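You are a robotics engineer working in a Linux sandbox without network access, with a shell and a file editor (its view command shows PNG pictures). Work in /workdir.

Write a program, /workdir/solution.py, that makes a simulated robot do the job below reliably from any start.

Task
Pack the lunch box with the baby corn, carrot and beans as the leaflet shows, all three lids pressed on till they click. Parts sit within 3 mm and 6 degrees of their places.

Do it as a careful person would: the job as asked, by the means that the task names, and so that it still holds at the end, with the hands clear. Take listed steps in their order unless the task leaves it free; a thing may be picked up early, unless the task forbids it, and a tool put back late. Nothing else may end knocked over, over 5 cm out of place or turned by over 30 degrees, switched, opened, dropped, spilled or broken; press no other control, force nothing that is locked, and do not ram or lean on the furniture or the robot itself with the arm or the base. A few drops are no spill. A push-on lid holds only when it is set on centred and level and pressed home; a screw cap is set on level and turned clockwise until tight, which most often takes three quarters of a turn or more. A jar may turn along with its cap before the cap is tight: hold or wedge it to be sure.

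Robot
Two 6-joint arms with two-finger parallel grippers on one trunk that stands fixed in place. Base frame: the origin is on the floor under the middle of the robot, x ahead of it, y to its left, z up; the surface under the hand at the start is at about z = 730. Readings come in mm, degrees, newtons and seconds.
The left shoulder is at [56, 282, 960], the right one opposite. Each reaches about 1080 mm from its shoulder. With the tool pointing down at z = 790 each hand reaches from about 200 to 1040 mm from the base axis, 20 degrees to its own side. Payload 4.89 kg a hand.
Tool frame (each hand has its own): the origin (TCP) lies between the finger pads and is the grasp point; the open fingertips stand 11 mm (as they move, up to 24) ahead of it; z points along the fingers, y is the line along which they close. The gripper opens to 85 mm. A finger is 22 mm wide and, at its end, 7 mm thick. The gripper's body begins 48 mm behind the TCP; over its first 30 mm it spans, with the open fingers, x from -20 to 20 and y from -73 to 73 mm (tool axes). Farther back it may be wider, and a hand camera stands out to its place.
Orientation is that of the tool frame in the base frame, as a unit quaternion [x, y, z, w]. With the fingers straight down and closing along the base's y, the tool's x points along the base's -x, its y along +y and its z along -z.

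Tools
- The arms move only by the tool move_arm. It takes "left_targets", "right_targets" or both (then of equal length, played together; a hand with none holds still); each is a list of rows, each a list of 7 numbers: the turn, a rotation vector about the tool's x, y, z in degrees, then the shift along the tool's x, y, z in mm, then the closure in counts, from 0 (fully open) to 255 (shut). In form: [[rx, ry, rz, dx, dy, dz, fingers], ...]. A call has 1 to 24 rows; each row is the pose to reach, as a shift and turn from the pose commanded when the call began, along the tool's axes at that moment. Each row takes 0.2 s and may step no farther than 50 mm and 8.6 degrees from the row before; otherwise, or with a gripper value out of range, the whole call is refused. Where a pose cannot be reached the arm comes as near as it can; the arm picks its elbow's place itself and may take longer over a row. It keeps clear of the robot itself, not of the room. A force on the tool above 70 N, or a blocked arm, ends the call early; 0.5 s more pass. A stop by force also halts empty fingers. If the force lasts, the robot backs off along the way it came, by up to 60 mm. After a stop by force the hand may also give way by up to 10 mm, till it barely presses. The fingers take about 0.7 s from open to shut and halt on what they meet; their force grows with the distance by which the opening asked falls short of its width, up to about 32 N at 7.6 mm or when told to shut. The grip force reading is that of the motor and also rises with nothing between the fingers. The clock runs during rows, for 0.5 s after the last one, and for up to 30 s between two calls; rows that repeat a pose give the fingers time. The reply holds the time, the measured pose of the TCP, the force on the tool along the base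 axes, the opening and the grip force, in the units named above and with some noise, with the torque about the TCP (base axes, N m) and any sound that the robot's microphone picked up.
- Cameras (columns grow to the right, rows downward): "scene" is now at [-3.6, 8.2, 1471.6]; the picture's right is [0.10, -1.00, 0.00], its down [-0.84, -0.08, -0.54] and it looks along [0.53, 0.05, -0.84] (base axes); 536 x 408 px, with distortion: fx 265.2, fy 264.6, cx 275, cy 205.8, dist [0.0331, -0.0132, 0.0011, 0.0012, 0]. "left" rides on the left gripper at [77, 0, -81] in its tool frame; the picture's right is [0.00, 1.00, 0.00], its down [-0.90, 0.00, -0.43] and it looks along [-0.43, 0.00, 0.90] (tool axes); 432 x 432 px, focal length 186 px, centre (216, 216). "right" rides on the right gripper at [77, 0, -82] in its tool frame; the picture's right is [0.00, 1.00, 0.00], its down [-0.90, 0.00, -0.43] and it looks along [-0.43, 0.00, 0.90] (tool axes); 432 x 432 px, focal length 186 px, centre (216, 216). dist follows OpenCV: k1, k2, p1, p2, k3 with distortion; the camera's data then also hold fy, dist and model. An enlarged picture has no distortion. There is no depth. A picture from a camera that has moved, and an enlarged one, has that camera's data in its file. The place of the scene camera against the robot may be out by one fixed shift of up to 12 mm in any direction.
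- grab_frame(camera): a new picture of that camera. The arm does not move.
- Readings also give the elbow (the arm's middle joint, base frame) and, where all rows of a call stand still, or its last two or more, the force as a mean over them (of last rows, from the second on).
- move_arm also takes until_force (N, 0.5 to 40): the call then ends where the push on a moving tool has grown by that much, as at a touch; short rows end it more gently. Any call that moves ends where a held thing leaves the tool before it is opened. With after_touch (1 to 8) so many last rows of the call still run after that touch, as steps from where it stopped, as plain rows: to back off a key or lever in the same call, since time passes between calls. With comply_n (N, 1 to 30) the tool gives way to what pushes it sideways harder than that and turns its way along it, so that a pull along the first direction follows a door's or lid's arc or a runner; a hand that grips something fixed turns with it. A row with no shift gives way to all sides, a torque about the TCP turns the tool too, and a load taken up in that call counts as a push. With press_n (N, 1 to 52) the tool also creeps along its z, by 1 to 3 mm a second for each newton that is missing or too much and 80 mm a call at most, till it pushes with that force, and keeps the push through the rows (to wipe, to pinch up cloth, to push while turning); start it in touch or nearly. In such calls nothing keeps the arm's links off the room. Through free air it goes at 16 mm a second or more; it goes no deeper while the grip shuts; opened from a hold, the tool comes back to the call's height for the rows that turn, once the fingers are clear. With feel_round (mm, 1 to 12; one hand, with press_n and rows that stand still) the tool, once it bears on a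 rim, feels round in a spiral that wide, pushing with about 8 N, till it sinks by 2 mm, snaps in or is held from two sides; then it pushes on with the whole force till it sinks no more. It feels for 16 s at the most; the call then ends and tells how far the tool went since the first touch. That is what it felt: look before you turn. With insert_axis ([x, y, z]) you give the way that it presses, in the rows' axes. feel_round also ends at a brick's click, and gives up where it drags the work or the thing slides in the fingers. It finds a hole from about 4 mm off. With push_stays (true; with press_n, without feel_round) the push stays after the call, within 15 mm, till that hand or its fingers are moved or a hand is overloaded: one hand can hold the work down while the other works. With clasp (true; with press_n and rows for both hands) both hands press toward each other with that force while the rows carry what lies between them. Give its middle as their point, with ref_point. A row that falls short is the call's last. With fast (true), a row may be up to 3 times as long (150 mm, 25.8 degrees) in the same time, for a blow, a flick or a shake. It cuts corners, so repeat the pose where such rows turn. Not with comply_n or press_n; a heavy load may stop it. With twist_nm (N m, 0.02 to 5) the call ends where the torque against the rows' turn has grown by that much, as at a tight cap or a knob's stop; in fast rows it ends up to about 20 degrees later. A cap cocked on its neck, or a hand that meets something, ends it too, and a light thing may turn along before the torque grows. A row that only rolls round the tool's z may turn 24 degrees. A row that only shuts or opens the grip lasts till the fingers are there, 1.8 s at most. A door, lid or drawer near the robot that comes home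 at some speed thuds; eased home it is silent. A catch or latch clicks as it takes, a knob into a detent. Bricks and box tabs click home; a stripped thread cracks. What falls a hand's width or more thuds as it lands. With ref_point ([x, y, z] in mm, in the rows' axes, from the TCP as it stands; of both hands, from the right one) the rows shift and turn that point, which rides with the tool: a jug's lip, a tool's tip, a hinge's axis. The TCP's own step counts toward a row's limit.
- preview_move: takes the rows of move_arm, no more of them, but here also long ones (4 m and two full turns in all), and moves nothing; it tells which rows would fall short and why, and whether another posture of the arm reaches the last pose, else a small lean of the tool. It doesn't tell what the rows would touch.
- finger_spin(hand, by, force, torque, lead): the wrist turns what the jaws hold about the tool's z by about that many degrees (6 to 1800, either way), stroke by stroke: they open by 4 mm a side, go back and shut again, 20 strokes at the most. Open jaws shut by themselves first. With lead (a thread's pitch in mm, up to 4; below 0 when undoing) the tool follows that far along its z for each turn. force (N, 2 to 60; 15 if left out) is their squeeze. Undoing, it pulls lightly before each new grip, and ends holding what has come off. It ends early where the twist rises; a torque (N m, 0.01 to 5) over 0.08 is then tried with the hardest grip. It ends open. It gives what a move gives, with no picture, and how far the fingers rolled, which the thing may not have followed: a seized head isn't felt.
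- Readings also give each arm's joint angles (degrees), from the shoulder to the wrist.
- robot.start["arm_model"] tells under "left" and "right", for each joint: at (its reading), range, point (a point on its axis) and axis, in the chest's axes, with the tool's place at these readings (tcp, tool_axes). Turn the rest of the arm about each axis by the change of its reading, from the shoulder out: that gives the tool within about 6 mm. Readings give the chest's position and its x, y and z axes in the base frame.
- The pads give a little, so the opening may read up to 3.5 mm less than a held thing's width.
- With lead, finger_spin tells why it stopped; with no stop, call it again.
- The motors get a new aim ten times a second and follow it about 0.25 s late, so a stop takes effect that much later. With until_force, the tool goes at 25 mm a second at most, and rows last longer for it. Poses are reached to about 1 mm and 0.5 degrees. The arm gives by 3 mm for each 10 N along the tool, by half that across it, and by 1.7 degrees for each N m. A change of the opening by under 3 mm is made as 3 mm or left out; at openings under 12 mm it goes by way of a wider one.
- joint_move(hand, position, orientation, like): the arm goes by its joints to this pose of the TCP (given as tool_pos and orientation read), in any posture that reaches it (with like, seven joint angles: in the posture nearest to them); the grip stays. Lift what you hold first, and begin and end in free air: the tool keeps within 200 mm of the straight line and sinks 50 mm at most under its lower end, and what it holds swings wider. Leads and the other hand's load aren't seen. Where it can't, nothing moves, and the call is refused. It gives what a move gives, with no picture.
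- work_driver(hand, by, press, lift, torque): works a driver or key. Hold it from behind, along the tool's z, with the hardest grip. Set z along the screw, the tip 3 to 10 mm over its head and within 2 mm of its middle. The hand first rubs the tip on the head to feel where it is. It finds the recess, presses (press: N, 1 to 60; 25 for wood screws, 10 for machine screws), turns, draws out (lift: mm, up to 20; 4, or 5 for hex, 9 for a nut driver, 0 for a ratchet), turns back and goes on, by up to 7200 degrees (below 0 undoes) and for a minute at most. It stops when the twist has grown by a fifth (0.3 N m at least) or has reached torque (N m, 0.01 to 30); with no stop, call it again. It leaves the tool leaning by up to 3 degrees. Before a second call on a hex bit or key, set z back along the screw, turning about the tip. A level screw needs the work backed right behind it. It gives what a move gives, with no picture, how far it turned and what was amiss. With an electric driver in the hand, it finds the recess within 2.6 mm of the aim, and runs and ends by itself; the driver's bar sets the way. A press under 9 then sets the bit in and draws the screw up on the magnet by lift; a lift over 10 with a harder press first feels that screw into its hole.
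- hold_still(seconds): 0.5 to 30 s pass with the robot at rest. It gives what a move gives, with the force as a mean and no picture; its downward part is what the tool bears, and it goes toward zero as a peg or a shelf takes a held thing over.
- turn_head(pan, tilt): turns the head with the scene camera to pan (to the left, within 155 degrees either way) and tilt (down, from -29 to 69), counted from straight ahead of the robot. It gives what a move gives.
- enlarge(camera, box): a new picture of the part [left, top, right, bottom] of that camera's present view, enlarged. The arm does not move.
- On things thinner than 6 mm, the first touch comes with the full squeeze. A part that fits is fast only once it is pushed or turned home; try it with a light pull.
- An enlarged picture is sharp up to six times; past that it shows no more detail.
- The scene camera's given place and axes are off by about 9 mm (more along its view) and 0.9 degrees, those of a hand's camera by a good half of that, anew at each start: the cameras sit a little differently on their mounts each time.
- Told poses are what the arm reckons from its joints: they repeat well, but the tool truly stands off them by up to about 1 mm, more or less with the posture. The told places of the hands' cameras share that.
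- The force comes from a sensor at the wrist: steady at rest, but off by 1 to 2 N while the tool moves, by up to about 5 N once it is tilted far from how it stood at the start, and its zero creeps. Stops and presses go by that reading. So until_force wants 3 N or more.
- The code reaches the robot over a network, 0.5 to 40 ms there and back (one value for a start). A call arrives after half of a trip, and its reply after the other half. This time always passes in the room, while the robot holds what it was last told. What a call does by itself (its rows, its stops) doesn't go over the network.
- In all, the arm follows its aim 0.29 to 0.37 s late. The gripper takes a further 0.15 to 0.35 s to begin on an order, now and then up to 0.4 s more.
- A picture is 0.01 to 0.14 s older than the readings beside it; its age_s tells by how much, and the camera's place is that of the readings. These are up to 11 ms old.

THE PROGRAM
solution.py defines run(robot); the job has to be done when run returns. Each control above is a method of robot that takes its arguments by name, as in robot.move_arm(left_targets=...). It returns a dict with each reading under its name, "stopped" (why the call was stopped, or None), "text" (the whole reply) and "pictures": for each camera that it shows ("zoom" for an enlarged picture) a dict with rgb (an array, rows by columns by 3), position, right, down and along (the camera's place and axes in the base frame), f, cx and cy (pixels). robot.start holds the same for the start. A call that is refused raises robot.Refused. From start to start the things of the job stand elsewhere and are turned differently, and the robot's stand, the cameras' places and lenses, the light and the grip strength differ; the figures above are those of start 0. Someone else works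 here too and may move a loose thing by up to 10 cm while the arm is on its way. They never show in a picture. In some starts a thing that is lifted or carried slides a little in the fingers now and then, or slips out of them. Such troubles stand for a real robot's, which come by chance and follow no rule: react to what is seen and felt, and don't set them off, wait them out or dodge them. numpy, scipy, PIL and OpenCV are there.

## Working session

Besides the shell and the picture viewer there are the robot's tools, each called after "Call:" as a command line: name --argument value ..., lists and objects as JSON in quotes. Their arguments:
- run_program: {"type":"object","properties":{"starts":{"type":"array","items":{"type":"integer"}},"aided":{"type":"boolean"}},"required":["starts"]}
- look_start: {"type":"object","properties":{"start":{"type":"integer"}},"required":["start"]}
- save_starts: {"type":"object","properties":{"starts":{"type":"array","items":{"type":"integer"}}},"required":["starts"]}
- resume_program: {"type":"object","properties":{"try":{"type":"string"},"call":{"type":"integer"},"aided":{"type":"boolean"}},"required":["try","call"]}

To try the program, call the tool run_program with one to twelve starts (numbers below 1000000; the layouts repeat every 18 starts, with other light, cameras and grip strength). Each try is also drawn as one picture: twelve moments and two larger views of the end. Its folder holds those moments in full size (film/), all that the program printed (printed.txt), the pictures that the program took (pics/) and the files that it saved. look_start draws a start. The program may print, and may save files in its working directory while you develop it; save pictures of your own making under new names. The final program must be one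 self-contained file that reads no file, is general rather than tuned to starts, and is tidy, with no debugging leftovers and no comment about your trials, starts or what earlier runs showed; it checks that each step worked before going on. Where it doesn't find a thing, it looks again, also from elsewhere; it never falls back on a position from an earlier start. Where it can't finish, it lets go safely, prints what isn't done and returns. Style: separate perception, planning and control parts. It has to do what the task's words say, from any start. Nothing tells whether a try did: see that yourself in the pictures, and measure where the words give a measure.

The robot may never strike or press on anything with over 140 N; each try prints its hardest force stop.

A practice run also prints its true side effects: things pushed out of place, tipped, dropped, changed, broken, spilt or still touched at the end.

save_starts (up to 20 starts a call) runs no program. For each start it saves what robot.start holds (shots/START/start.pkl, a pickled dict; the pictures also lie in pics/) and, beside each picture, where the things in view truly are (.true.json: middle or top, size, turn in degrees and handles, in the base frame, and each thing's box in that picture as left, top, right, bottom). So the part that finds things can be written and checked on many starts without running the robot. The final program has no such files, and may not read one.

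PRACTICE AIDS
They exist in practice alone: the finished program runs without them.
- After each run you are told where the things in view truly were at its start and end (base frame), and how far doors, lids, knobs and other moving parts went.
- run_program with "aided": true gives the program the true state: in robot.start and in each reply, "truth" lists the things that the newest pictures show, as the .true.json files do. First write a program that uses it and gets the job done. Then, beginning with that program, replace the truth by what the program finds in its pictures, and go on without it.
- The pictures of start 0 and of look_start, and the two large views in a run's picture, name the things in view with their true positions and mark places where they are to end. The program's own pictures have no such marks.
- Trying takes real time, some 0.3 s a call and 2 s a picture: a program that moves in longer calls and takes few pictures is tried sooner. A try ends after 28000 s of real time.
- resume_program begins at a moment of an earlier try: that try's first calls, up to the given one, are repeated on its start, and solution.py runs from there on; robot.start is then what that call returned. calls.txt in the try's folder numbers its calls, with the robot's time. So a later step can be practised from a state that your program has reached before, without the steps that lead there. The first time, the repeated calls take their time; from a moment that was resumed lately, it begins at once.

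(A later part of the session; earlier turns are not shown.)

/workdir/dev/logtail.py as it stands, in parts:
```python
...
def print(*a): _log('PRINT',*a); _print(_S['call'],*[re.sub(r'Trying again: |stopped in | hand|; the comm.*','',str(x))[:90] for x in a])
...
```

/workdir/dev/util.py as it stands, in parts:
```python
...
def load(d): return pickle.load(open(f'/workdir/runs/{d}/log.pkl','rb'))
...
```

```bash
cd /workdir; cat src/20_planning.py src/30_control.py
```

```text
# ---------------------------------------------------------------------------------- planning

PUSH_GAP = 10.0         # a finger gets down between two pieces that lie this far apart


@dataclass(eq=False)
class Thing:
    kind: Kind
    pose: np.ndarray
    quality: float = 1.0    # how well it fitted when it was sighted
    tries: int = 0


@dataclass(eq=False)
class Grasp:
    hand: np.ndarray
    girth: float
    opening: float
    cost: float


@dataclass(eq=False)
class Stroke:
    """A sideways move of the hand that shifts a piece, from beside it or bearing on its top."""
    start: np.ndarray
    end: np.ndarray
    opening: float
    bears: bool = False


class Layout:
    """What is known of the things on the table."""

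    def __init__(self):
        self.box = self.board = None
        self.loose, self.holders = [], []
        self.packed = {}        # for each filled place, its part's pose in the box's frame

    @property
    def shell(self):
        return SHUT_BOX if LID_PLACE in self.packed else BOX

    def target(self, place):
        return self.box @ self.packed.get(place.base, frame()) @ place.pose

    def part_at(self, place):
        return Thing(place.kind, self.box @ self.packed[place])

    def pack(self, place, pose):
        self.packed[place] = inverse(self.box) @ pose

    def unpack(self, place):
        self.loose.append(self.part_at(place))
        del self.packed[place]

    def error(self, place):
        """The pose of a packed part in the frame of its place."""
        return inverse(self.target(place)) @ self.part_at(place).pose

    def things(self, but=None):
        return ([thing for thing in self.loose if thing is not but]
                + [self.part_at(place) for place in self.packed if place is not but])

    def lying(self, kind):
        return [thing for thing in self.loose if thing.kind is kind]

    def filled(self, kind):
        return [place for place in LEAFLET if place.kind is kind and place in self.packed]

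    def middle(self, kind):
        return np.mean([self.target(place) for place in LEAFLET if place.kind is kind], axis=0)

    def wanted(self, kind):
        return sum(place.kind is kind and place not in self.packed for place in LEAFLET)

    def in_its_row(self, thing):
        x, y, z, yaw, _, _ = coords(inverse(self.middle(thing.kind)) @ thing.pose)
        return (abs(x) < 10 and abs(y) < 1.6 * thing.kind.girth and abs(z) < 3
                and abs(wrapped(yaw, thing.kind.period)) < 20)

    def beyond_board(self, point):
        """How far a point lies outside the board's outline; negative within it."""
        return float((abs(apply(inverse(self.board), point)) - np.divide(BOARD.size, 2))[:2].max())

    def obstacles(self, but=None):
        things = [Thing(BOARD, self.board), Thing(BOX, self.box), *self.things(but)]
        return Obstacles([(thing.pose, thing.kind.blocks) for thing in things] + self.holders)


class Obstacles:
    """Blocks that reach down to the table."""

    def __init__(self, groups):
        blocks = [(pose, block) for pose, group in groups for block in group]
        self.into = np.array([inverse(pose @ frame(*block[:3])) for pose, block in blocks])
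        self.half = np.array([(block[3] / 2, block[4] / 2, 0) for _, block in blocks])

    def clearance(self, points):
        local = self.into[:, :3, :3] @ points.T + self.into[:, :3, 3:]
        local[:, :2] = abs(local[:, :2])
        return min((local - self.half[..., None]).max(1).min(), points[:, 2].min() - TABLE_Z)


def surroundings(kind, pose, margin=15.0):
    length, width, height = kind.size
    return apply(pose, slab(length + 2 * margin, width + 2 * margin, -height / 2, height / 2))


def rested(kind, pose):
    """A measured pose, made exact if the thing lies flat on the table, the board or its holder."""
    heights = surroundings(kind, pose, 0)[:4, 2]
    for surface in (TABLE_Z, BOARD_Z, BOARD_Z + kind.perch):
        if abs(heights.mean() - surface) < 2.7 and np.ptp(heights) < 6:
            return at_height(levelled(pose), surface + kind.size[2] / 2)
    return pose


def finger_undersides(opening, girth):
    """Points on the faces of the fingers that look down, in the hand's frame."""
    profile = [(0, 0), (3.2, 0), (6.5, 0), (8.5, 7.5), (11, 9.5), (14, 12)]
    profile += [(out, 24.5 + 0.75 * out) for out in range(17, 33, 3)]
    return np.array([(x, side * (opening / 2 + out), up - fingertip(girth))
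                     for x in np.linspace(-11, 11, 9) for out, up in profile for side in (1, -1)])


def holds_on(thing):
    """The frames at which the fingers could close on a thing, each with its girth and a cost."""
    kind, pose = thing.kind, thing.pose
    if kind.round:
        uphill = np.degrees(np.arctan2(pose[2, 1], pose[2, 0]))
        yaws = (uphill, uphill + 180) if tilt(pose) > 8 else range(0, 360, 20)
        return [(pose @ frame(yaw=yaw), kind.girth, 0.0) for yaw in yaws]
    holds = [(pose @ frame(shift, yaw=yaw), kind.girth, abs(shift) / 8)
             for yaw in (0, 180) for shift in range(-30, 31, 6)]
    if kind.size[0] < FULL_OPENING:
        holds += [(pose @ frame(0, shift, 0, yaw), kind.size[0], 6 + abs(shift) / 8)
                  for yaw in (90, -90) for shift in range(-6, 7, 3)]
    return holds


def plan_grasps(thing, layout):
    """The grasps of a thing that leave the fingers clear of all else, the best first."""
    obstacles, grasps = layout.obstacles(but=thing), []
    for centre, girth, cost in holds_on(thing):
        x, y, z, yaw, pitch, _ = coords(centre)
        for lean, lift, margin in product({pitch, 0.0}, (0, 1.8), (6, 3.5, 2)):
            hand = frame(x, y, z, yaw, lean) @ frame(z=thing.kind.bite + lift + fingertip(girth))
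            opening = min(girth + 2 * margin, FULL_OPENING)
            room = min(obstacles.clearance(apply(hand, finger_undersides(width, girth)))
                       for width in (opening, girth))
            camera_out = max(layout.beyond_board(apply(hand, CAMERA_SPOT)), 0)
            if room > 0.8:
                grasps.append(Grasp(hand, girth, opening, cost + abs(pitch - lean) / 8 + lift
                                    + 4 / margin - 3 * min(room, 2.4) + camera_out / 100))
    return sorted(grasps, key=lambda grasp: grasp.cost)


def hold_of(thing, hand):
    """The pose of a thing in the hand that has closed on it, which centres and squares it."""
    x, _, z, yaw, _, _ = coords(inverse(hand) @ thing.pose)
    up = (inverse(hand) @ thing.pose)[:3, 2]
    square = 0 if thing.kind.round else 90 * round(yaw / 90)
    return frame(x, 0, z, pitch=np.degrees(np.arctan2(up[0], up[2]))) @ frame(yaw=square)


def well_held(held):
    """Whether a thing sits in the hand so that it can go into its place like this."""
    x, _, z, yaw, _, _ = coords(held.pose)
    depth = z + held.kind.bite + fingertip(held.kind.girth)
    return (abs(x) < held.kind.size[0] / 6 and abs(depth) < 7 and tilt(held.pose) < 7
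            and abs(wrapped(yaw, 180)) < 45)


def plan_release(hand, girth, place, layout):
    """Where to let a piece go that the fingers cannot take right down to its place in a row.

    A piece of food can be pushed outward but not back from a wall. It is let go a little nearer
    to the row's middle, and nearer still if the fingers get lower there.
    """
    kind, obstacles = place.kind, layout.obstacles()
    fingers = np.vstack([finger_undersides(width, girth) for width in (girth, girth + LET_GO)])
    to_middle = (layout.middle(kind) - layout.target(place))[:3, 3]
    pitch = np.linalg.norm(to_middle)
    leeway = np.clip(2 * pitch - girth - PUSH_GAP if layout.filled(kind) else pitch, 0, pitch * kind.food)
    options = []
    for shift in np.arange(min(leeway, 0 if kind.rolls else 3), leeway + 0.1, 0.5):
        pose = frame(*to_middle * shift / max(pitch, 1)) @ hand
        while obstacles.clearance(apply(pose, fingers)) < 1.3:
            pose = raised(pose, 0.5)
        options.append((pose[2, 3] + shift / 2, pose))
    return min(options, key=lambda option: option[0])[1]


def sideways_errors(kind, error):
    """How far the two ends of a piece lie to the side of its place."""
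    return apply(error, [(side * kind.size[0] / 3, 0, 0) for side in (1, -1)])[:, 1]


def misfit(error):
    """A part's error as a share of what the task allows."""
    x, y, _, yaw, _, _ = coords(error)
    return max(np.hypot(x, y) / 3, abs(yaw) / 6)


def plan_push(place, layout):
    """The stroke with which one finger's pad slides a piece to its place, if there is room."""
    kind, obstacles = place.kind, layout.obstacles(but=place)
    front, back = sideways_errors(kind, layout.error(place))
    way = -np.sign(front + back)
    along = kind.size[0] / 3 * way * (back - front) / (abs(front) + abs(back))
    heading = frame(along, yaw=90 - 90 * way)
    first, last = layout.part_at(place).pose @ heading, layout.target(place) @ heading
    shares = np.linspace(0, 1, 3 + int(apart(first, last) / 3))[:, None, None]
    best, best_score = None, -np.inf
    for tip, gap, roll, opening in product(np.linspace(-1.5, kind.size[2] / 2 - 1.6, 5), (2, 1.2, 0.6),
                                           (0, 7, 14), range(25, 86, 5)):
        pad = frame(0, -kind.width_at(tip) / 2, tip, roll=roll) @ frame(0, opening / 2, fingertip(opening))
        start, end = first @ frame(0, -gap) @ pad, last @ pad
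        a, b = (apply(hand, finger_undersides(opening, opening)) for hand in (start, end))
        score = min(obstacles.clearance(a), gap) - tip / 8 - roll / 30
        if score > best_score:
            room = min(obstacles.clearance((a + (b - a) * shares).reshape(-1, 3)), gap)
            score = room - tip / 8 - roll / 30
            if room > 0.5 and score > best_score:
                best, best_score = Stroke(start, end, opening), score
    return best


def plan_roll(place, layout):
    """The stroke with which one fingertip, bearing on a piece, rolls it over by one face."""
    kind, obstacles = place.kind, layout.obstacles(but=place)
    top = layout.part_at(place).pose @ frame(z=kind.size[2] / 2, yaw=180 * (layout.error(place)[1, 3] > 0))
    for overhang, roll, opening in product((2, 1.2, 0.4, -0.4), (0, -4, -8), range(25, 86, 5)):
        tip = frame(0, -kind.face / 2 - overhang, roll=roll) @ frame(0, -opening / 2, fingertip(opening))
        start, end = top @ tip, top @ frame(0, 2 * kind.face) @ tip
        fingers = np.vstack([apply(raised(hand, 1.5), finger_undersides(opening, opening)) for hand in (start, end)])
        if obstacles.clearance(fingers) > 1:
            return Stroke(start, end, opening, bears=True)
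    return None


def plan_nudge(kind, layout, fussy):
    """The next stroke that tidies a row, if one is called for and can be made."""
    for place in sorted(layout.filled(kind), key=lambda place: -misfit(layout.error(place))):
        _, aside, _, yaw, _, _ = abs(coords(layout.error(place)))
        most_aside, most_yaw = (0.9, 2.6) if fussy else (1.7, 4.2)
        stroke = (aside > most_aside or yaw > most_yaw) and plan_push(place, layout)
        worth_rolling = aside > 0.63 * kind.face or (aside > 2.2 and layout.wanted(kind))
        stroke = stroke or (kind.rolls and worth_rolling and plan_roll(place, layout))
        if stroke:
            return stroke
    return None


def free_spots(thing, layout):
    """Poses on the board where a thing can be laid down and taken afresh, the nearest first.

    One that was not seen well in the hand may stick out either way, and gets more room if there is any.
    """
    obstacles = layout.obstacles(but=thing)
    length, width, height = thing.kind.size
    yaws = coords(thing.pose)[3] + np.array([0, 45, -45, 90])
    spots = [frame(*apply(layout.board, (u, v, 0))[:2], BOARD_Z + height / 2, yaw)
             for u, v, yaw in product(range(-120, 121, 20), range(-340, 341, 20), yaws)]
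    for room in (2 * length, length) if thing.quality < FAIR_FIT else (length,):
        footprint = np.array(list(product(np.arange(-room / 2 - 20, room / 2 + 25, 5),
                                          np.arange(-width / 2 - 28, width / 2 + 33, 5), [2 - height / 2])))
        for spot in sorted(spots, key=lambda spot: apart(spot, thing.pose)):
            on_board = max(map(layout.beyond_board, apply(spot, slab(room, width, 0, 0)))) < -15
            if on_board and obstacles.clearance(apply(spot, footprint)) > 1:
                yield spot


# ----------------------------------------------------------------------------------- control

CRUISE_Z = 845.0        # at this height a hand and its load pass over everything on the board
WRIST_RANGE = 163.0
PRESS_LIMIT = 52.0


class Arm:
    """One arm with its gripper and camera. Keeps track of the pose last commanded."""

    def __init__(self, robot, side):
        self.robot, self.side = robot, side
        self.reply = robot.start
        self.aim = self.pose
        self.counts = self.to_counts(self.width)
        self.held = None        # a Thing, with its pose in the hand's frame
        self.held_width = 0.0
        self.clicks = 0
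        model = robot.start["arm_model"][side]
        self.shoulder = np.array(model["point"][0][:2])
        self.sign = np.sign(self.shoulder[1])
        self.arm_offset = np.subtract(model["point"][1], model["point"][0]) @ model["axis"][1]
        self.picture = robot.start["pictures"][side]
        self.told_mount = inverse(self.pose) @ camera_pose(self.picture)
        self.mount = self.told_mount
        self.gains = rough_balance(self.picture)

    def reading(self, name):
        return self.reply[f"{self.side}_{name}"]

    @property
    def pose(self):
        tool = frame(*self.reading("tool_pos"))
        tool[:3, :3] = Rotation.from_quat(self.reading("orientation")).as_matrix()
        return tool @ UPRIGHT

    @property
    def width(self):
        return self.reading("gripper_width")

    @property
    def push(self):
        return self.reading("ft_force")[2]

    @staticmethod
    def to_counts(width):
        return int(np.clip(round(255 * (1 - width / FULL_OPENING)), 0, 255))

    def view(self, points=None):
        """A new picture from the hand's camera, enlarged to show these points."""
        window = None if points is None else View(self.picture, self.pose, self.mount).window(points)
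        if window is None:
            picture = self.robot.grab_frame(camera=self.side)["pictures"][self.side]
        else:
            picture = self.robot.enlarge(camera=self.side, box=window)["pictures"]["zoom"]
        hand = camera_pose(picture) @ inverse(self.told_mount)
        hand[:3, 3] = self.pose[:3, 3]
        view = View(picture, hand, self.mount, self.gains)
        for shape in finger_shapes(self.width):
            view.hide(apply(hand, shape))
        return view

    def heading(self, pose):
        """The hand's yaw at this place when the wrist is in the middle of its range."""
        dx, dy = pose[:2, 3] - self.shoulder
        return np.degrees(np.arctan2(dy, dx) - np.arcsin(np.clip(self.arm_offset / np.hypot(dx, dy), -1, 1)))

    def wrist_turn(self, pose):
        return wrapped(coords(pose)[3] - self.heading(pose))

    def strain(self, pose):
        """A cost for how near a pose brings the wrist to the end of its range."""
        share = abs(self.wrist_turn(pose)) / WRIST_RANGE
        return 0.5 * share ** 2 if share < 1 else np.inf

    def handiest(self, pose):
        """This pose or its half turn, whichever the wrist comes to more easily."""
        return min(pose, pose @ HALF_TURN, key=lambda hand: self.strain(hand)
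                   + abs(self.wrist_turn(hand) - self.wrist_turn(self.aim)) / 180)

    def targets(self, poses):
        rows, last = [], np.zeros(3)
        for pose in poses:
            step = UPRIGHT @ inverse(self.aim) @ pose @ UPRIGHT
            turn = Rotation.from_matrix(step[:3, :3]).as_rotvec(degrees=True)
            if np.linalg.norm(turn - last) > 180:
                turn *= 1 - 360 / np.linalg.norm(turn)
            rows.append([*turn.tolist(), *step[:3, 3].tolist(), self.counts])
            last = turn
        return {f"{self.side}_targets": rows}

    def path(self, poses, step=48.0, turn=8.4):
        """Row poses through these poses, slower at each corner and within the wrist's range."""
        corners = [coords(pose) for pose in (self.aim, *poses)]
        for corner, pose in zip(corners, (self.aim, *poses)):
            corner[3] = self.heading(pose) + self.wrist_turn(pose)
        rows = []
        for a, b in zip(corners, corners[1:]):
            length = max(np.linalg.norm((b - a)[:3]) / step, np.abs(b - a)[3:].sum() / turn)
            weights = [1.0] if length < 0.4 else [0.35] + [1.0] * int(np.ceil(length - 0.7)) + [0.35]
            if length > 1e-3:
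                rows += [frame(*(a + (b - a) * share)) for share in np.cumsum(weights) / sum(weights)]
        return rows or [poses[-1]]

    def can_reach(self, *poses):
        preview = self.robot.preview_move(**self.targets(self.path(poses, step=400, turn=60)))
        return "every row is in reach" in preview["text"]

    def play(self, poses, **options):
        """Goes through the poses, a row each. Tells whether a touch that was asked for came."""
        for first in range(0, len(poses), 24):
            batch = poses[first:first + 24]
            self.reply = self.robot.move_arm(**self.targets(batch), **options)
            start, self.aim = self.aim, batch[-1]
            self.clicks += bool(re.search("heard:.*(snap|click)", self.reply["text"]))
            stop = self.reply["stopped"]
            if stop and "row's line" in stop:
                way = (self.aim - start)[:3, 3]
                short = (self.aim - self.pose)[:3, 3] @ way / max(way @ way, 1e-9)
                self.aim = frame(*-short * way) @ self.aim
                return True
            if stop or "out of reach" in self.reply["text"]:
                self.aim = self.pose
                if stop and "as was asked" in stop:
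                    return True
                raise Setback(stop or f"the {self.side} hand cannot reach there")
        return False

    def move(self, *poses, width=None, step=48.0):
        """Moves through free air, and draws the tracked aim toward where the hand has come."""
        if width is not None:
            self.counts = self.to_counts(width)
        self.play(self.path(poses, step) + [poses[-1]])
        self.aim = self.aim @ frame(*coords(inverse(self.aim) @ self.pose) / 2)

    def travel(self, goal, width=None):
        """Goes up, across and down; the fingers change their opening only once they are up."""
        start, end = (at_height(pose, max(pose[2, 3], CRUISE_Z)) for pose in (self.aim, goal))
        if width is not None and self.aim[2, 3] < CRUISE_Z - 3:
            self.move(start)
        self.move(start, end, goal, width=width)

    def grip(self, width):
        self.counts = self.to_counts(width)
        self.play([self.aim])

    def take(self, thing):
        self.held, self.held_width = thing, self.width

    def let_go(self, by=LET_GO):
        self.held = None
        self.grip(self.width + by)

    def probe(self, depth, step=1.5, force=3.5):
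        """Goes straight down till it touches; tells how much of the depth was left."""
        floor = self.aim[2, 3] - depth
        depths = np.linspace(0, depth, int(max(np.ceil(depth / step), 1)) + 1)[1:]
        self.play([raised(self.aim, -down) for down in depths], until_force=force)
        return self.pose[2, 3] - floor

    def settle(self, goal):
        """Comes back to a pose from a little aside till the hand stops very near to it."""
        close_enough, aside = np.array([0.2, 0.2, 9, 0.13, 0.3, 0.3]), np.array([9, 9, 0, 4, 2, 2])
        for patience in np.linspace(1, 1.8, 12):
            miss = coords(inverse(goal) @ self.pose)
            off = abs(miss) > close_enough * patience
            if not off.any():
                return
            aim = self.aim @ frame(*(-0.7 * miss * off))
            self.play([raised(aim @ frame(*(aside * off * patience)), 8), aim, aim])

    def rub(self, radius):
        """Circles, wider and wider, while it bears lightly on what it touches."""
        centre = raised(self.aim, -1.0)
        radii, angles = np.linspace(0.5, radius, 21), np.arange(21) * np.radians(50)
        self.play([centre, *(centre @ frame(r * np.cos(a), r * np.sin(a)) for r, a in zip(radii, angles)), centre])

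    def sweep(self, stroke):
        """Makes a stroke, unless the fingers do not get down to where it begins."""
        turn = inverse(stroke.start) @ self.handiest(stroke.start)
        self.travel(raised(stroke.start @ turn, 45), width=stroke.opening)
        turn = frame(0, (self.width - stroke.opening) / (-2 if stroke.bears else 2)) @ turn
        start, end = stroke.start @ turn, stroke.end @ turn
        self.settle(raised(start, 45))
        if self.probe(41, step=3) > 2:
            return
        self.probe(4 + 3 * stroke.bears, step=1, force=3)
        short = self.pose[2, 3] - start[2, 3]
        self.play([raised(self.aim, -0.9 if stroke.bears else 0.9 * (short > 0.8))])
        goal = at_height(end @ inverse(self.pose) @ self.aim, self.aim[2, 3])
        self.play(self.path([goal], step=1.5, turn=2), until_force=8)
        for _ in range(2):
            if apart(self.pose, end) > 0.45:
                self.play([frame(*np.clip((end - self.pose)[:2, 3], -1, 1)) @ self.aim])
        if not stroke.bears:
            self.play([frame(*-0.8 * stroke.end[:2, 1]) @ self.aim])

    def press(self):
        """Pushes down harder and harder till there is a click, and eases off again."""
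        start, clicks, rest = self.aim, self.clicks, self.push
        for depth in np.arange(2.5, 30, 2.5):
            self.play([raised(start, -depth)])
            if self.clicks > clicks or self.push - rest > PRESS_LIMIT:
                break
        with suppress(Setback):     # the robot may take the lid that stays behind for a lost load
            self.move(raised(start, 5), step=8)


class Arms:
    """The two arms, of which one works while the other stands aside."""

    def __init__(self, robot):
        self.left, self.right = Arm(robot, "left"), Arm(robot, "right")
        self.active = self.left

    @property
    def idle(self):
        return self.right if self.active is self.left else self.left

    def use(self, arm, far=False):
        if arm is not self.active:
            self.park(far)
            self.active = arm
        return arm

    def park(self, far=False):
        """Takes the working hand aside; far aside if the other one has to reach across."""
        x, y, z = (640, 600, 1150) if far else (480, 440, 1030)
        self.active.travel(frame(x, y * self.active.sign, z))
```

```bash
cd /workdir; cat src/40_task.py
```

```text
# -------------------------------------------------------------------------------------- task

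LOOKOUTS = [(30, 250, 1070), (200, 140, 1040), (-20, 330, 1040), (0, 60, 1040), (200, 330, 1040)]
MOST_SETBACKS = 7
MOST_SLIDE = 6.0        # a part may have slid down in the fingers by this much unseen


class Scout:
    """Takes the cameras to where they see things, and keeps the layout up to date."""

    def __init__(self, robot, arms):
        self.robot, self.arms = robot, arms
        self.layout = Layout()
        self.searches = 0

    def sight_box(self):
        """The box's rough pose as the head sees it, turning if it has to."""
        for pan in (None, 0, 25, -25):
            if pan is not None:
                self.arms.park()
                self.robot.turn_head(pan=pan, tilt=52)
            picture = self.robot.grab_frame(camera="scene")["pictures"]["scene"]
            view = View(picture, camera_pose(picture), frame(), rough_balance(picture))
            for box in detect_broad([view], BOX, frame(600, 0, BOX.resting_z), 450):
                return at_height(box, BOX.resting_z)
        raise Setback("the lunch box is not to be seen")

    def calibrate_camera(self, arm):
        """Finds the colour cast and the true mount of a hand's camera by looking at the box."""
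        stations = [(-35, 85, 990, 0), (-35, -85, 990, 0), (0, -77, 880, 90),
                    (-40, 0, 870, 0), (0, 77, 880, -90), (35, 0, 990, -170)]
        for _ in range(3):
            box, views = self.layout.box, []
            for x, y, z, yaw in stations:
                camera = frame(box[0, 3] + x, box[1, 3] + y * arm.sign, z, yaw * arm.sign)
                arm.travel(camera @ frame(-CAMERA_SPOT[0]), width=FULL_OPENING)
                if not views:
                    wide = arm.view()
                    box = at_height(next(iter(detect_broad([wide], BOX, box, 150)), box), BOX.resting_z)
                    arm.gains = arm.gains * white_balance([wide], box)
                views.append(arm.view(surroundings(BOX, box)))
            mount, box, quality = calibrate(views, arm.told_mount, box)
            if quality > GOOD_FIT:
                arm.mount, self.layout.box = mount, face_box(views, box)
                return
            self.arms.park()
            self.layout.box = self.sight_box()
        raise Setback(f"the {arm.side} camera could not be calibrated")

    def overlook(self, arm):
        """Two views, from high above, of this arm's half of the table; each search stands elsewhere."""
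        x, y, z = LOOKOUTS[self.searches % len(LOOKOUTS)]
        station = frame(self.layout.box[0, 3] + x, self.layout.box[1, 3] + y * arm.sign, z)
        self.arms.use(arm).travel(station, width=FULL_OPENING)
        views = [arm.view(apply(at_height(station, BOARD_Z) @ frame(0, side * 110), slab(440, 340, 0, 0)))
                 for side in (1, -1)]
        for view in views:
            view.hide(surroundings(BOX, self.layout.box, 0))
        return views

    def sightings(self, arm, views, kind):
        """Things like this kind in these views, each with how well an enlarged picture fits it."""
        found, spread = [], (20, 20, 0, *kind.spread[1:])
        for view in views:
            around = frame(self.layout.box[0, 3] + 40, view.camera[1, 3], kind.resting_z)
            for rough in detect(view, kind, around, 330, 6):
                if all(apart(rough, pose) > 15 for pose, _ in found):
                    pose, quality = recognise(kind, rough, [view], spread)
                    if quality > GOOD_FIT:
                        closer = arm.view(surroundings(kind, pose))
                        found.append(identify(kind, levelled(pose), [closer], spread))
        return found

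    def note(self, kind, sightings):
        """Keeps the best of these and the earlier sightings as the loose things of this kind."""
        layout = self.layout
        racks = [pose for pose, blocks in layout.holders if blocks is not kind.holder]
        things = layout.lying(kind) + [
            Thing(kind, pose, quality - 0.3 * any(apart(pose, rack) < 25 for rack in racks))
            for pose, quality in sightings if layout.beyond_board(pose[:3, 3]) < 150]
        layout.loose = [thing for thing in layout.loose if thing.kind is not kind]
        for thing in sorted(things, key=lambda thing: -thing.quality):
            others = layout.lying(kind)
            if (thing.quality > FAIR_FIT and len(others) < layout.wanted(kind)
                    and all(apart(thing.pose, other.pose) > 15 for other in others)):
                layout.loose.append(thing)
        if kind.holder and not self.searches:
            layout.holders += [(at_height(levelled(thing.pose), kind.resting_z), kind.holder)
                               for thing in layout.lying(kind)]

    def survey(self):
        """Calibrates both cameras, and finds the board and all that is laid out."""
        layout, views = self.layout, []
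        layout.box = self.sight_box()
        sightings = {place.kind: [] for place in LEAFLET}
        for arm in (self.arms.right, self.arms.left):
            self.calibrate_camera(self.arms.use(arm))
            views += self.overlook(arm)
            for kind, found in sightings.items():
                found += self.sightings(arm, views[-2:], kind)
        boards = detect_broad(views, BOARD, at_height(layout.box, (TABLE_Z + BOARD_Z) / 2), 200)
        if not boards:
            raise Setback("the board is not to be seen")
        layout.board = boards[0]
        for kind, found in sightings.items():
            self.note(kind, found)

    def search(self, kind):
        self.searches += 1
        arms = self.arms.active, self.arms.idle
        self.note(kind, [found for arm in arms for found in self.sightings(arm, self.overlook(arm), kind)])

    def choose(self, kind):
        """The loose thing of this kind to take next; looks from elsewhere till one is plain to see."""
        for _ in LOOKOUTS:
            if not any(thing.quality > SURE_FIT for thing in self.layout.lying(kind)):
                self.search(kind)
        if not self.layout.lying(kind):
            raise Setback(f"no {kind.name} is to be seen")
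        thing = min(self.layout.lying(kind), key=lambda thing: (thing.tries, -thing.quality))
        thing.tries += 1
        return thing

    def arm_for(self, thing):
        """The arm on that side, or near the middle the one at work; else the one that can reach."""
        side = thing.pose[1, 3] - self.layout.box[1, 3] / 2 + 60 * self.arms.active.sign
        arm = self.arms.use(self.arms.left if side > 0 else self.arms.right)
        hand = self.above(arm, thing)
        if arm.can_reach(hand, at_height(hand, thing.pose[2, 3] + 15)):
            return arm
        return self.arms.use(self.arms.idle, far=True)

    def above(self, arm, thing):
        """The pose from which a hand looks down on a thing that it is about to take."""
        centre = at_height(levelled(thing.pose), max(CRUISE_Z, thing.pose[2, 3] + 85))
        hands = [centre @ frame(yaw=yaw) for yaw in range(0, 360, 20 if thing.kind.round else 180)]
        return min(hands, key=lambda hand: arm.strain(hand)
                   + max(self.layout.beyond_board(apply(hand, CAMERA_SPOT)), 0) / 100)

    def sight(self, arm, thing):
        """Looks for a loose thing at and round its place; gives the view that shows it, if any."""
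        def unclaimed(pose):
            return all(apart(pose, other.pose) > np.clip(apart(pose, thing.pose), 4, 15)
                       for other in self.layout.things(but=thing) if other.kind is kind)

        kind = thing.kind
        roughs = sorted(detect(arm.view(), kind, thing.pose, 130, 4), key=lambda rough: apart(rough, thing.pose))
        for rough in filter(unclaimed, roughs + [levelled(thing.pose)]):
            view = arm.view(surroundings(kind, rough))
            pose, quality = identify(kind, rough, [view])
            if quality > GOOD_FIT and unclaimed(pose):
                thing.pose = pose
                return view
        return None

    def inspect(self, thing):
        """Measures a loose thing from two places; gives the arm that is over it then."""
        kind, layout, arm = thing.kind, self.layout, self.arm_for(thing)
        earlier = None
        for x, y, z in [(30, 70, 45), (0, 0, 0), (40, -50, 45), (80, 20, 10), (0, 50, 20)]:
            hand = self.above(arm, thing)
            hand = hand @ frame(x, np.copysign(1, (inverse(hand) @ layout.board)[1, 3]) * y, z)
            if not arm.can_reach(hand):
                continue
            arm.travel(hand, width=FULL_OPENING)
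            if earlier:
                views = [earlier, arm.view(surroundings(kind, thing.pose))]
                pose, quality = max(fit(kind, thing.pose, views), recognise(kind, levelled(thing.pose), views),
                                    key=lambda f: f[1])
                if quality > GOOD_FIT:
                    thing.pose, thing.quality = rested(kind, pose), quality
                    return arm
            earlier = self.sight(arm, thing) or earlier
        layout.loose.remove(thing)
        raise Setback(f"the {kind.name} is not where it was")

    def check_hold(self, arm):
        """Measures how the held thing sits, by the simplest slide that fits; tells whether it sits well."""
        held, kind = arm.held, arm.held.kind
        view = arm.view(surroundings(kind, arm.pose @ held.pose))
        fits = [fit(kind, view.carrier @ held.pose, [view], (along, 0.5, down, 0.5 * (not kind.round), pitch, 0))
                for along, down, pitch in [(3 if kind.food else 0.4, 0, 0), (0, 5, 0), (8, 5, 12)]]
        held.quality = max(quality for _, quality in fits)
        enough = held.quality * (0.42 if kind.food else 0.83)
        held.pose = inverse(view.carrier) @ next(pose for pose, quality in fits if quality >= enough)
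        return held.quality > FAIR_FIT and well_held(held)

    def measure(self, kind, pose):
        """Where a level thing stands that is expected at this pose, or None if it is not there."""
        arm = self.arms.active
        view = arm.view(surroundings(kind, pose))
        if arm.held:
            view.hide(surroundings(arm.held.kind, view.carrier @ arm.held.pose, 2))
        pose, quality = fit(kind, pose, [view], (10, 10, 0, 0 if kind.round else 5, 0, 0))
        return pose if quality > FAIR_FIT else None

    def find_box(self):
        """Looks for the box from high up, with a hand that is free."""
        layout, worker = self.layout, self.arms.active
        arm = self.arms.use(self.arms.idle if worker.held else worker)
        try:
            for side in (0, 1, -1):
                arm.travel(frame(layout.box[0, 3] + 50, layout.box[1, 3] + 70 * side, 1020), width=FULL_OPENING)
                for box in detect_broad([arm.view()], layout.shell, layout.box, 130):
                    box = at_height(box, BOX.resting_z)
                    layout.box = box if box[:3, 0] @ layout.box[:3, 0] > 0 else box @ HALF_TURN
                    return
        finally:
            self.arms.use(worker)

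    def check_base(self, place):
        """Measures where the box stands now, or the part in it that takes this one."""
        layout = self.layout
        base = layout.part_at(place.base) if place.base else Thing(layout.shell, layout.box)
        pose = self.measure(base.kind, base.pose)
        if pose is None:
            self.find_box()
            raise Setback(f"the {base.kind.name} is not where it was")
        if place.base is POT_PLACE:
            layout.pack(place.base, pose)
        else:
            layout.box = pose @ inverse(base.pose) @ layout.box

    def look_down_on(self, kind, target):
        """Takes the camera to one place above a target after another."""
        arm = self.arms.active
        above = arm.handiest(at_height(target, max(CRUISE_Z, target[2, 3] + 0.7 * kind.size[0])))
        for shift in [(50, 0, 0), (70, 20, 10), (40, -20, 10)]:
            arm.travel(above @ frame(*shift), width=FULL_OPENING)
            yield arm

    def check_part(self, place):
        """Makes sure that a part that was guided in sits at its place."""
        layout, kind = self.layout, place.kind
        for _ in self.look_down_on(kind, layout.target(place)):
            if not place.base:
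                self.check_base(place)
            pose = self.measure(kind, layout.target(place))
            if pose is not None:
                layout.pack(place, pose)
                if misfit(layout.error(place)) < 1 + place.clicks:
                    return
        layout.unpack(place)
        raise Setback(f"the {kind.name} is not at its place")

    def check_row(self, kind):
        """Measures how the pieces of a row lie, and makes sure that all are there."""
        layout = self.layout
        places, views = layout.filled(kind), []
        for arm in self.look_down_on(kind, layout.middle(kind)):
            self.check_base(places[0])
            middle = layout.middle(kind)
            views.append(arm.view(surroundings(kind, middle, 2 * kind.girth)))
            poses = find_row(views, kind, middle)[:len(places)]
            if len(poses) == len(places):
                break
        found = sorted(places[:len(poses)], key=lambda place: layout.target(place)[:3, 3] @ middle[:3, 1])
        for place, pose in zip(found, sorted(poses, key=lambda pose: pose[:3, 3] @ middle[:3, 1])):
            layout.pack(place, pose)
        for place in places[len(poses):]:
            layout.unpack(place)
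        if len(poses) < len(places):
            raise Setback(f"a {kind.name} does not lie in its row")


class Packer:
    """Works through the leaflet."""

    def __init__(self, robot):
        self.arms = Arms(robot)
        self.scout = Scout(robot, self.arms)
        self.layout = self.scout.layout
        self.checked = set()
        self.reviewed = False

    def left_to_do(self):
        self.checked &= set(self.layout.packed)
        return [place for place in LEAFLET if place not in self.checked]

    def goal(self, arm, place, hold):
        """The best pose of the hand that has a thing, held like this, at its place, and its cost."""
        hands = [self.layout.target(place) @ frame(yaw=yaw) @ inverse(hold)
                 for yaw in np.arange(0, 360, place.kind.period)]
        costs = [arm.strain(hand) + apart(hand @ frame(*CAMERA_SPOT), self.layout.box) / 100 for hand in hands]
        return hands[np.argmin(costs)], min(costs)

    def choose_grasp(self, arm, thing, place):
        def cost(grasp):
            goal, effort = self.goal(arm, place, hold_of(thing, grasp.hand))
            swing = abs(arm.wrist_turn(goal) - arm.wrist_turn(grasp.hand))
            return grasp.cost + arm.strain(grasp.hand) + min(effort, 20) + swing / 400

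        for grasp in sorted(plan_grasps(thing, self.layout), key=cost)[:60]:
            if cost(grasp) < np.inf and arm.can_reach(raised(grasp.hand, 70), grasp.hand):
                return grasp
        raise Setback(f"the fingers cannot get at the {thing.kind.name}")

    def fetch(self, place):
        """Takes hold of a part for this place, unless it lies in its row already."""
        thing = self.scout.choose(place.kind)
        arm = self.scout.inspect(thing)
        if not place.entry and self.layout.in_its_row(thing):
            self.layout.loose.remove(thing)
            self.layout.pack(place, thing.pose)
            return
        grasp = self.choose_grasp(arm, thing, place)
        arm.travel(raised(grasp.hand, 28), width=grasp.opening)
        if arm.probe(28, step=4, force=5) > 2:
            raise Setback(f"the fingers met something on the way to the {thing.kind.name}")
        arm.grip(grasp.girth - (4.5 if thing.kind.food else 12))
        if abs(arm.width - grasp.girth) > 1.5 + 0.15 * min(grasp.girth, 20):
            arm.grip(grasp.opening)
            raise Setback(f"the fingers missed the {thing.kind.name}")
        self.layout.loose.remove(thing)
        arm.take(Thing(thing.kind, hold_of(thing, arm.pose)))

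    def lay_aside(self, arm):
        """Lays the held thing on a free part of the board."""
        held = arm.held
        for spot in islice(free_spots(Thing(held.kind, arm.aim @ held.pose, held.quality), self.layout), 20):
            hand = levelled(spot @ inverse(levelled(held.pose)))
            lowest = surroundings(held.kind, hand @ held.pose, 0)[:, 2].min()
            hand = raised(hand, BOARD_Z - min(lowest, hand[2, 3] - fingertip(arm.width) - 2))
            if arm.strain(hand) < np.inf and arm.can_reach(at_height(hand, CRUISE_Z), hand):
                arm.travel(raised(hand, 25))
                arm.probe(25.5, step=2.5)
                self.layout.loose.append(Thing(held.kind, spot))
                arm.let_go(10)
                return
        raise Setback(f"there is no room to lay the {held.kind.name} down")

    def seat(self, arm, place, goal):
        """Guides the held part down into its place, rubbing it about if it stops short."""
        hover = raised(goal, place.entry + MOST_SLIDE + 1)
        arm.move(hover)
        arm.settle(hover)
        for radius in (0, 0, 1.0, 1.6, 2.2):
            if radius:
                arm.rub(radius)
            arm.probe(arm.aim[2, 3] - goal[2, 3] + 1)
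            if arm.pose[2, 3] - goal[2, 3] < 2.6 + MOST_SLIDE * (radius > 0):
                return
        raise Setback(f"the {place.kind.name} does not go in")

    def lower(self, arm, place, goal):
        """Takes the held piece as far down toward its place in a row as the fingers can go."""
        release = plan_release(goal, arm.width, place, self.layout)
        arm.move(at_height(release, arm.aim[2, 3]), at_height(release, max(release[2, 3] + 12, 825)))
        arm.settle(arm.aim)
        if arm.probe(arm.aim[2, 3] - release[2, 3], step=3) > 3:
            raise Setback(f"something is in the way of the {place.kind.name}")

    def put(self, arm, place):
        if well_held(arm.held):
            vantage = levelled(self.goal(arm, place, arm.held.pose)[0]) @ frame(*place.vantage)
            arm.travel(at_height(vantage, max(vantage[2, 3], CRUISE_Z)))
        if not (well_held(arm.held) and self.scout.check_hold(arm)):
            self.lay_aside(arm)
            raise Setback(f"the {place.kind.name} has to be taken afresh")
        self.scout.check_base(place)
        goal = self.goal(arm, place, arm.held.pose)[0]
        if place.entry:
            arm.move(at_height(goal, arm.aim[2, 3]))
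            self.seat(arm, place, goal)
        else:
            self.lower(arm, place, goal)
        self.layout.pack(place, self.layout.target(place))
        arm.let_go()

    def tidy(self, kind):
        """Nudges the pieces of a row till they lie at their places."""
        for nudges in range(12):
            self.scout.check_row(kind)
            stroke = plan_nudge(kind, self.layout, fussy=nudges < 4 and kind.food and self.layout.wanted(kind))
            if not stroke:
                return
            self.arms.active.sweep(stroke)
        self.scout.check_row(kind)

    def press_home(self, place):
        """Presses a lid, in its middle and then toward its ends, till it clicks."""
        arm, kind = self.arms.active, place.kind
        _, _, height, length, width = kind.blocks[0]
        opening = 0.42 * width
        for along in (0, 0) if kind.round else (0, 0.3, -0.3):
            if arm.clicks:
                return
            top = self.layout.part_at(place).pose @ frame(along * length, 0, height)
            arm.travel(arm.handiest(raised(top, fingertip(opening) + 18)), width=opening)
            if arm.probe(20, step=2) > 6.5:
                break
            arm.press()
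        if not arm.clicks:
            self.layout.unpack(place)
            raise Setback(f"the {kind.name} did not click")

    def check(self, place):
        if place.entry:
            self.scout.check_part(place)
        else:
            self.tidy(place.kind)

    def review(self):
        """Goes over all that is in the box once more before it is shut."""
        for place in list(self.layout.packed):
            if place is not POT_PLACE and (place.entry or place is self.layout.filled(place.kind)[0]):
                self.check(place)
        self.reviewed = True

    def fill(self, place):
        if place not in self.layout.packed and not self.arms.active.held:
            if place is LID_PLACE and not self.reviewed:
                self.review()
            self.fetch(place)
        if self.arms.active.held:
            self.arms.active.clicks = 0
            self.put(self.arms.active, place)
        self.check(place)
        if place.clicks:
            self.press_home(place)
        self.checked.add(place)

    def recover(self, keep_hold):
        """Lifts the hand clear after a setback, and notes it if the load is gone."""
        arm = self.arms.active
        arm.play([arm.aim] * 3)
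        if arm.held and arm.width < arm.held_width - 2:
            kind, pose = arm.held.kind, levelled(arm.pose @ arm.held.pose)
            self.layout.loose.append(Thing(kind, at_height(pose, BOARD_Z + kind.size[2] / 2)))
            arm.held = None
        arm.move(at_height(arm.aim, max(arm.aim[2, 3], CRUISE_Z)))
        if arm.held and not keep_hold:
            self.lay_aside(arm)

    def pack(self):
        self.scout.survey()
        setbacks, upset = Counter(), False
        while self.left_to_do():
            place = self.left_to_do()[0]
            try:
                if upset:
                    self.recover(keep_hold=setbacks[place] % 2)
                upset = False
                self.fill(place)
            except Setback as setback:
                setbacks[place] += 1
                upset = True
                if setbacks[place] > MOST_SETBACKS:
                    raise
                print(f"Trying again: {setback}")

    def withdraw(self):
        """Lays down what is still held and takes the hand out of the way."""
        for step in (lambda: self.recover(keep_hold=False), self.arms.park):
            try:
                step()
            except (Setback, self.scout.robot.Refused) as trouble:
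                print(f"While withdrawing: {trouble}")

    def report(self):
        undone = [place.kind.name for place in self.left_to_do()]
        undone += [f"{place.kind.name} (lies off its place)" for place in self.checked
                   if not place.clicks and misfit(self.layout.error(place)) > 1]
        print("Not done: " + ", ".join(undone) if undone else "The lunch box is packed and all three lids clicked.")


def run(robot):
    packer = Packer(robot)
    try:
        packer.pack()
    except (Setback, robot.Refused) as trouble:
        print(f"Giving up: {trouble}")
    packer.withdraw()
    packer.report()
```

```bash
cd /workdir; cat > dev/rel.py <<'E'
import json,glob,sys
D=[]
for f in sorted(glob.glob(f'runs/{sys.argv[1]}*/rel.json')): D+=json.load(open(f))
for k in dict.fromkeys(d['k'] for d in D):
    for c in dict.fromkeys(tuple(d['cond']) for d in D if d['k']==k):
        S=[d for d in D if d['k']==k and tuple(d['cond'])==c]
        if S: print(k,c,'w',S[0]['w'],S[0]['w1'],'f',S[0]['f'],' '.join(f"{d['dy']:.1f}"+(f"/{d['t0']}>{d['t1']}" if abs(d['dy'])>1.5 else '') for d in S))
E
python dev/rel.py 031
```

```text
carrot (0, 4) w 12.0 16.3 f 0.0 -1.4 -1.3 -0.9 -0.8 -1.1 -1.0 0.1 0.1 -0.0 0.2 0.3 -0.6 -0.1 0.8 0.4 0.4 1.4 0.9 0.1 -1.8/0>0 10.6/0>90 -0.7 -0.3 0.4 -0.3 -0.5 0.0 -0.0 -0.0 0.5
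carrot (-3, 4) w 12.0 16.3 f 0.1 -1.2 -0.7 -0.7 -0.4 -0.4 -0.5 -10.1/0>90 -0.9 0.3 0.2 0.0 -0.1 1.1 -0.1 0.2 0.1 -0.8 0.9 0.2 -0.4 -0.1 0.1 0.0 -0.0 -0.1 -0.0 0.3 12.1/90>180 -0.2 0.1
carrot (0, 0.3) w 12.0 12.4 f 0.0 -0.8 -0.7 -0.2 -1.2 0.7 -0.3 0.4 0.1 -0.4 0.2 0.3 1.1 0.7 0.2 -0.1 -0.1 0.8 0.4 -0.1 -0.1 -0.3 0.0 -0.5 0.1 -0.3 0.1 0.1 -0.3 -0.1 -0.0
carrot (-3, 0.3) w 12.0 12.4 f 0.1 -1.2 -0.9 -1.1 -1.2 -1.3 -0.9 0.3 12.0/90>0 -0.2 0.2 -0.1 -0.0 -0.0 0.0 0.3 -0.1 10.4/90>180 0.1 0.4 -0.7 -0.6 0.2 -0.0 9.6/90>180 0.2 0.9 0.0 0.8 0.3 -0.2
carrot (0, 1.2) w 12.0 14.4 f 0.0 -0.5 -0.9 -1.1 -1.3 -1.2 -0.8 -0.5 0.5 0.4 0.0 0.0 0.3 0.2 0.1 1.1 0.4 -0.1 0.1 0.5 0.1 0.9 0.3 1.3 11.4/180>90 0.4 -0.3 -0.2 0.3 -0.2 0.2
carrot (-3, 1.2) w 12.0 14.4 f 0.0 -1.1 -1.2 -0.3 -1.1 -0.7 -0.8 0.3 -0.4 -0.3 -0.1 0.6 0.2 10.3/0>90 0.0 0.3 0.1 0.0 0.9 -0.8 0.4 -0.8 0.3 0.3 -0.1 9.8/0>90 0.1 -0.2 10.2/180>90 0.1 -0.1
baby corn (-3.5, 4) w 14.4 18.4 f 0.1 0.5 0.1 17.3/90>136 -0.1 -4.5/44>44 -5.8/136>90 0.4 0.4 -0.1 1.9/44>44 -0.7 0.3 -0.9 7.6/136>136 2.0/136>136 0.2 -22.4/1>179 2.1/179>179 -13.7/136>90 85.1/90>90 84.9/90>90 85.2/90>90 85.6/90>90 85.4/90>90 0.3 1.2 -12.6/44>44 -0.1 0.3 0.2 22.0/136>1 -9.7/44>44 -8.5/1>44 2.4/136>136 -0.4 7.3/136>136 -0.2 34.8/44>136 0.0 0.1
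baby corn (-3.5, 0.3) w 14.4 14.4 f 0.0 -0.0 0.5 0.0 -10.8/90>1 2.2/44>44 -16.0/90>44 -11.2/1>90 16.2/90>44 -0.9 21.9/44>136 29.7/136>44 -0.2 -0.5 -3.2/136>136 17.9/136>90 34.1/90>179 0.3 -0.1 5.6/90>136 85.0/90>90 85.1/90>90 85.8/90>90 84.9/90>90 85.3/90>90 -0.2 11.5/44>44 -0.8 -0.2 -0.9 1.2 0.0 -0.6 10.4/44>44 1.3 4.9/179>136 -14.3/136>136 0.3 -33.2/136>90 -0.1 -0.3
baby corn (-3.5, 1.2) w 14.4 15.6 f 0.2 -0.1 -1.6/179>179 -16.4/136>90 -0.3 22.1/44>136 5.7/44>1 0.0 -14.8/44>90 -8.7/1>44 1.5/136>136 -2.2/44>44 20.8/179>1 -0.1 -11.2/136>136 0.0 0.1 -0.2 5.8/179>136 85.1/136>90 85.0/90>90 85.2/90>90 84.7/90>90 85.5/90>90 84.9/90>90 -7.2/1>44 -1.9/44>44 2.7/44>44 -0.3 -11.2/90>179 5.5/179>136 -8.2/1>44 26.9/44>179 -22.2/44>136 1.0 -14.0/136>136 10.8/136>136 7.6/1>44 -4.7/90>90 0.8 11.5/90>179
baby corn (-3.5, 20) w 14.4 34.4 f 0.0 21.6/1>179 -11.2/179>90 0.0 -8.1/1>44 0.5 2.5/1>1 -0.2 11.0/90>1 1.3 -1.8/136>136 -29.8/44>179 0.1 19.4/1>136 -0.2 -0.1 -1.0 -0.1 -2.0/136>136 85.6/90>90 85.8/90>90 85.5/90>90 85.8/90>90 85.1/90>90 85.4/90>90 2.1/44>44 -0.5 -5.7/44>90 -0.2 -0.2 -13.8/136>136 7.7/44>44 0.9 -11.4/136>136 0.2 -0.2 -29.4/136>1 -10.4/44>44 1.6/90>90 70.2/90>90 8.6/179>136
bean (-2.5, 4) w 9.6 13.7 f 0.0 -7.7/0>90 0.7 -6.9/44>44 -4.1/44>1 0.6 1.2 3.3/0>42 0.4 -8.0/0>90 11.9/90>42 0.1 -3.2/0>42 -0.8 -0.7 -0.1 -4.5/42>1 -8.5/42>42 6.6/89>1 0.2 0.0 -1.2 9.3/90>180 6.4/42>0 0.1 -0.4 0.2 0.5 -15.9/136>44 -0.6 -0.2
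bean (-2.5, 0.3) w 9.2 9.6 f 0.0 -0.6 -4.3/90>44 8.4/44>44 0.1 0.5 1.2 -10.6/42>42 -0.6 -0.6 -13.2/42>90 0.6 14.3/42>90 -0.1 0.1 -6.9/90>0 3.2/1>42 -1.0 -17.2/1>138 -3.2/0>42 1.0 -0.8 -0.3 20.2/0>138 1.1 -1.1 0.1 -11.2/0>136 1.4 -0.2 4.3/44>0
bean (-2.5, 1.2) w 9.2 10.8 f 0.1 16.4/90>90 0.0 -0.4 -8.8/1>89 7.2/88>1 0.8 5.6/42>0 0.3 -0.1 0.0 8.9/90>0 -8.9/90>0 8.3/0>90 -0.7 3.3/0>42 -1.9/42>42 0.0 4.9/138>179 13.9/42>90 0.3 -0.5 -20.3/180>42 -13.3/138>90 -0.2 0.2 0.2 -8.2/136>136 8.4/44>44 -8.1/44>44 12.1/0>136
```

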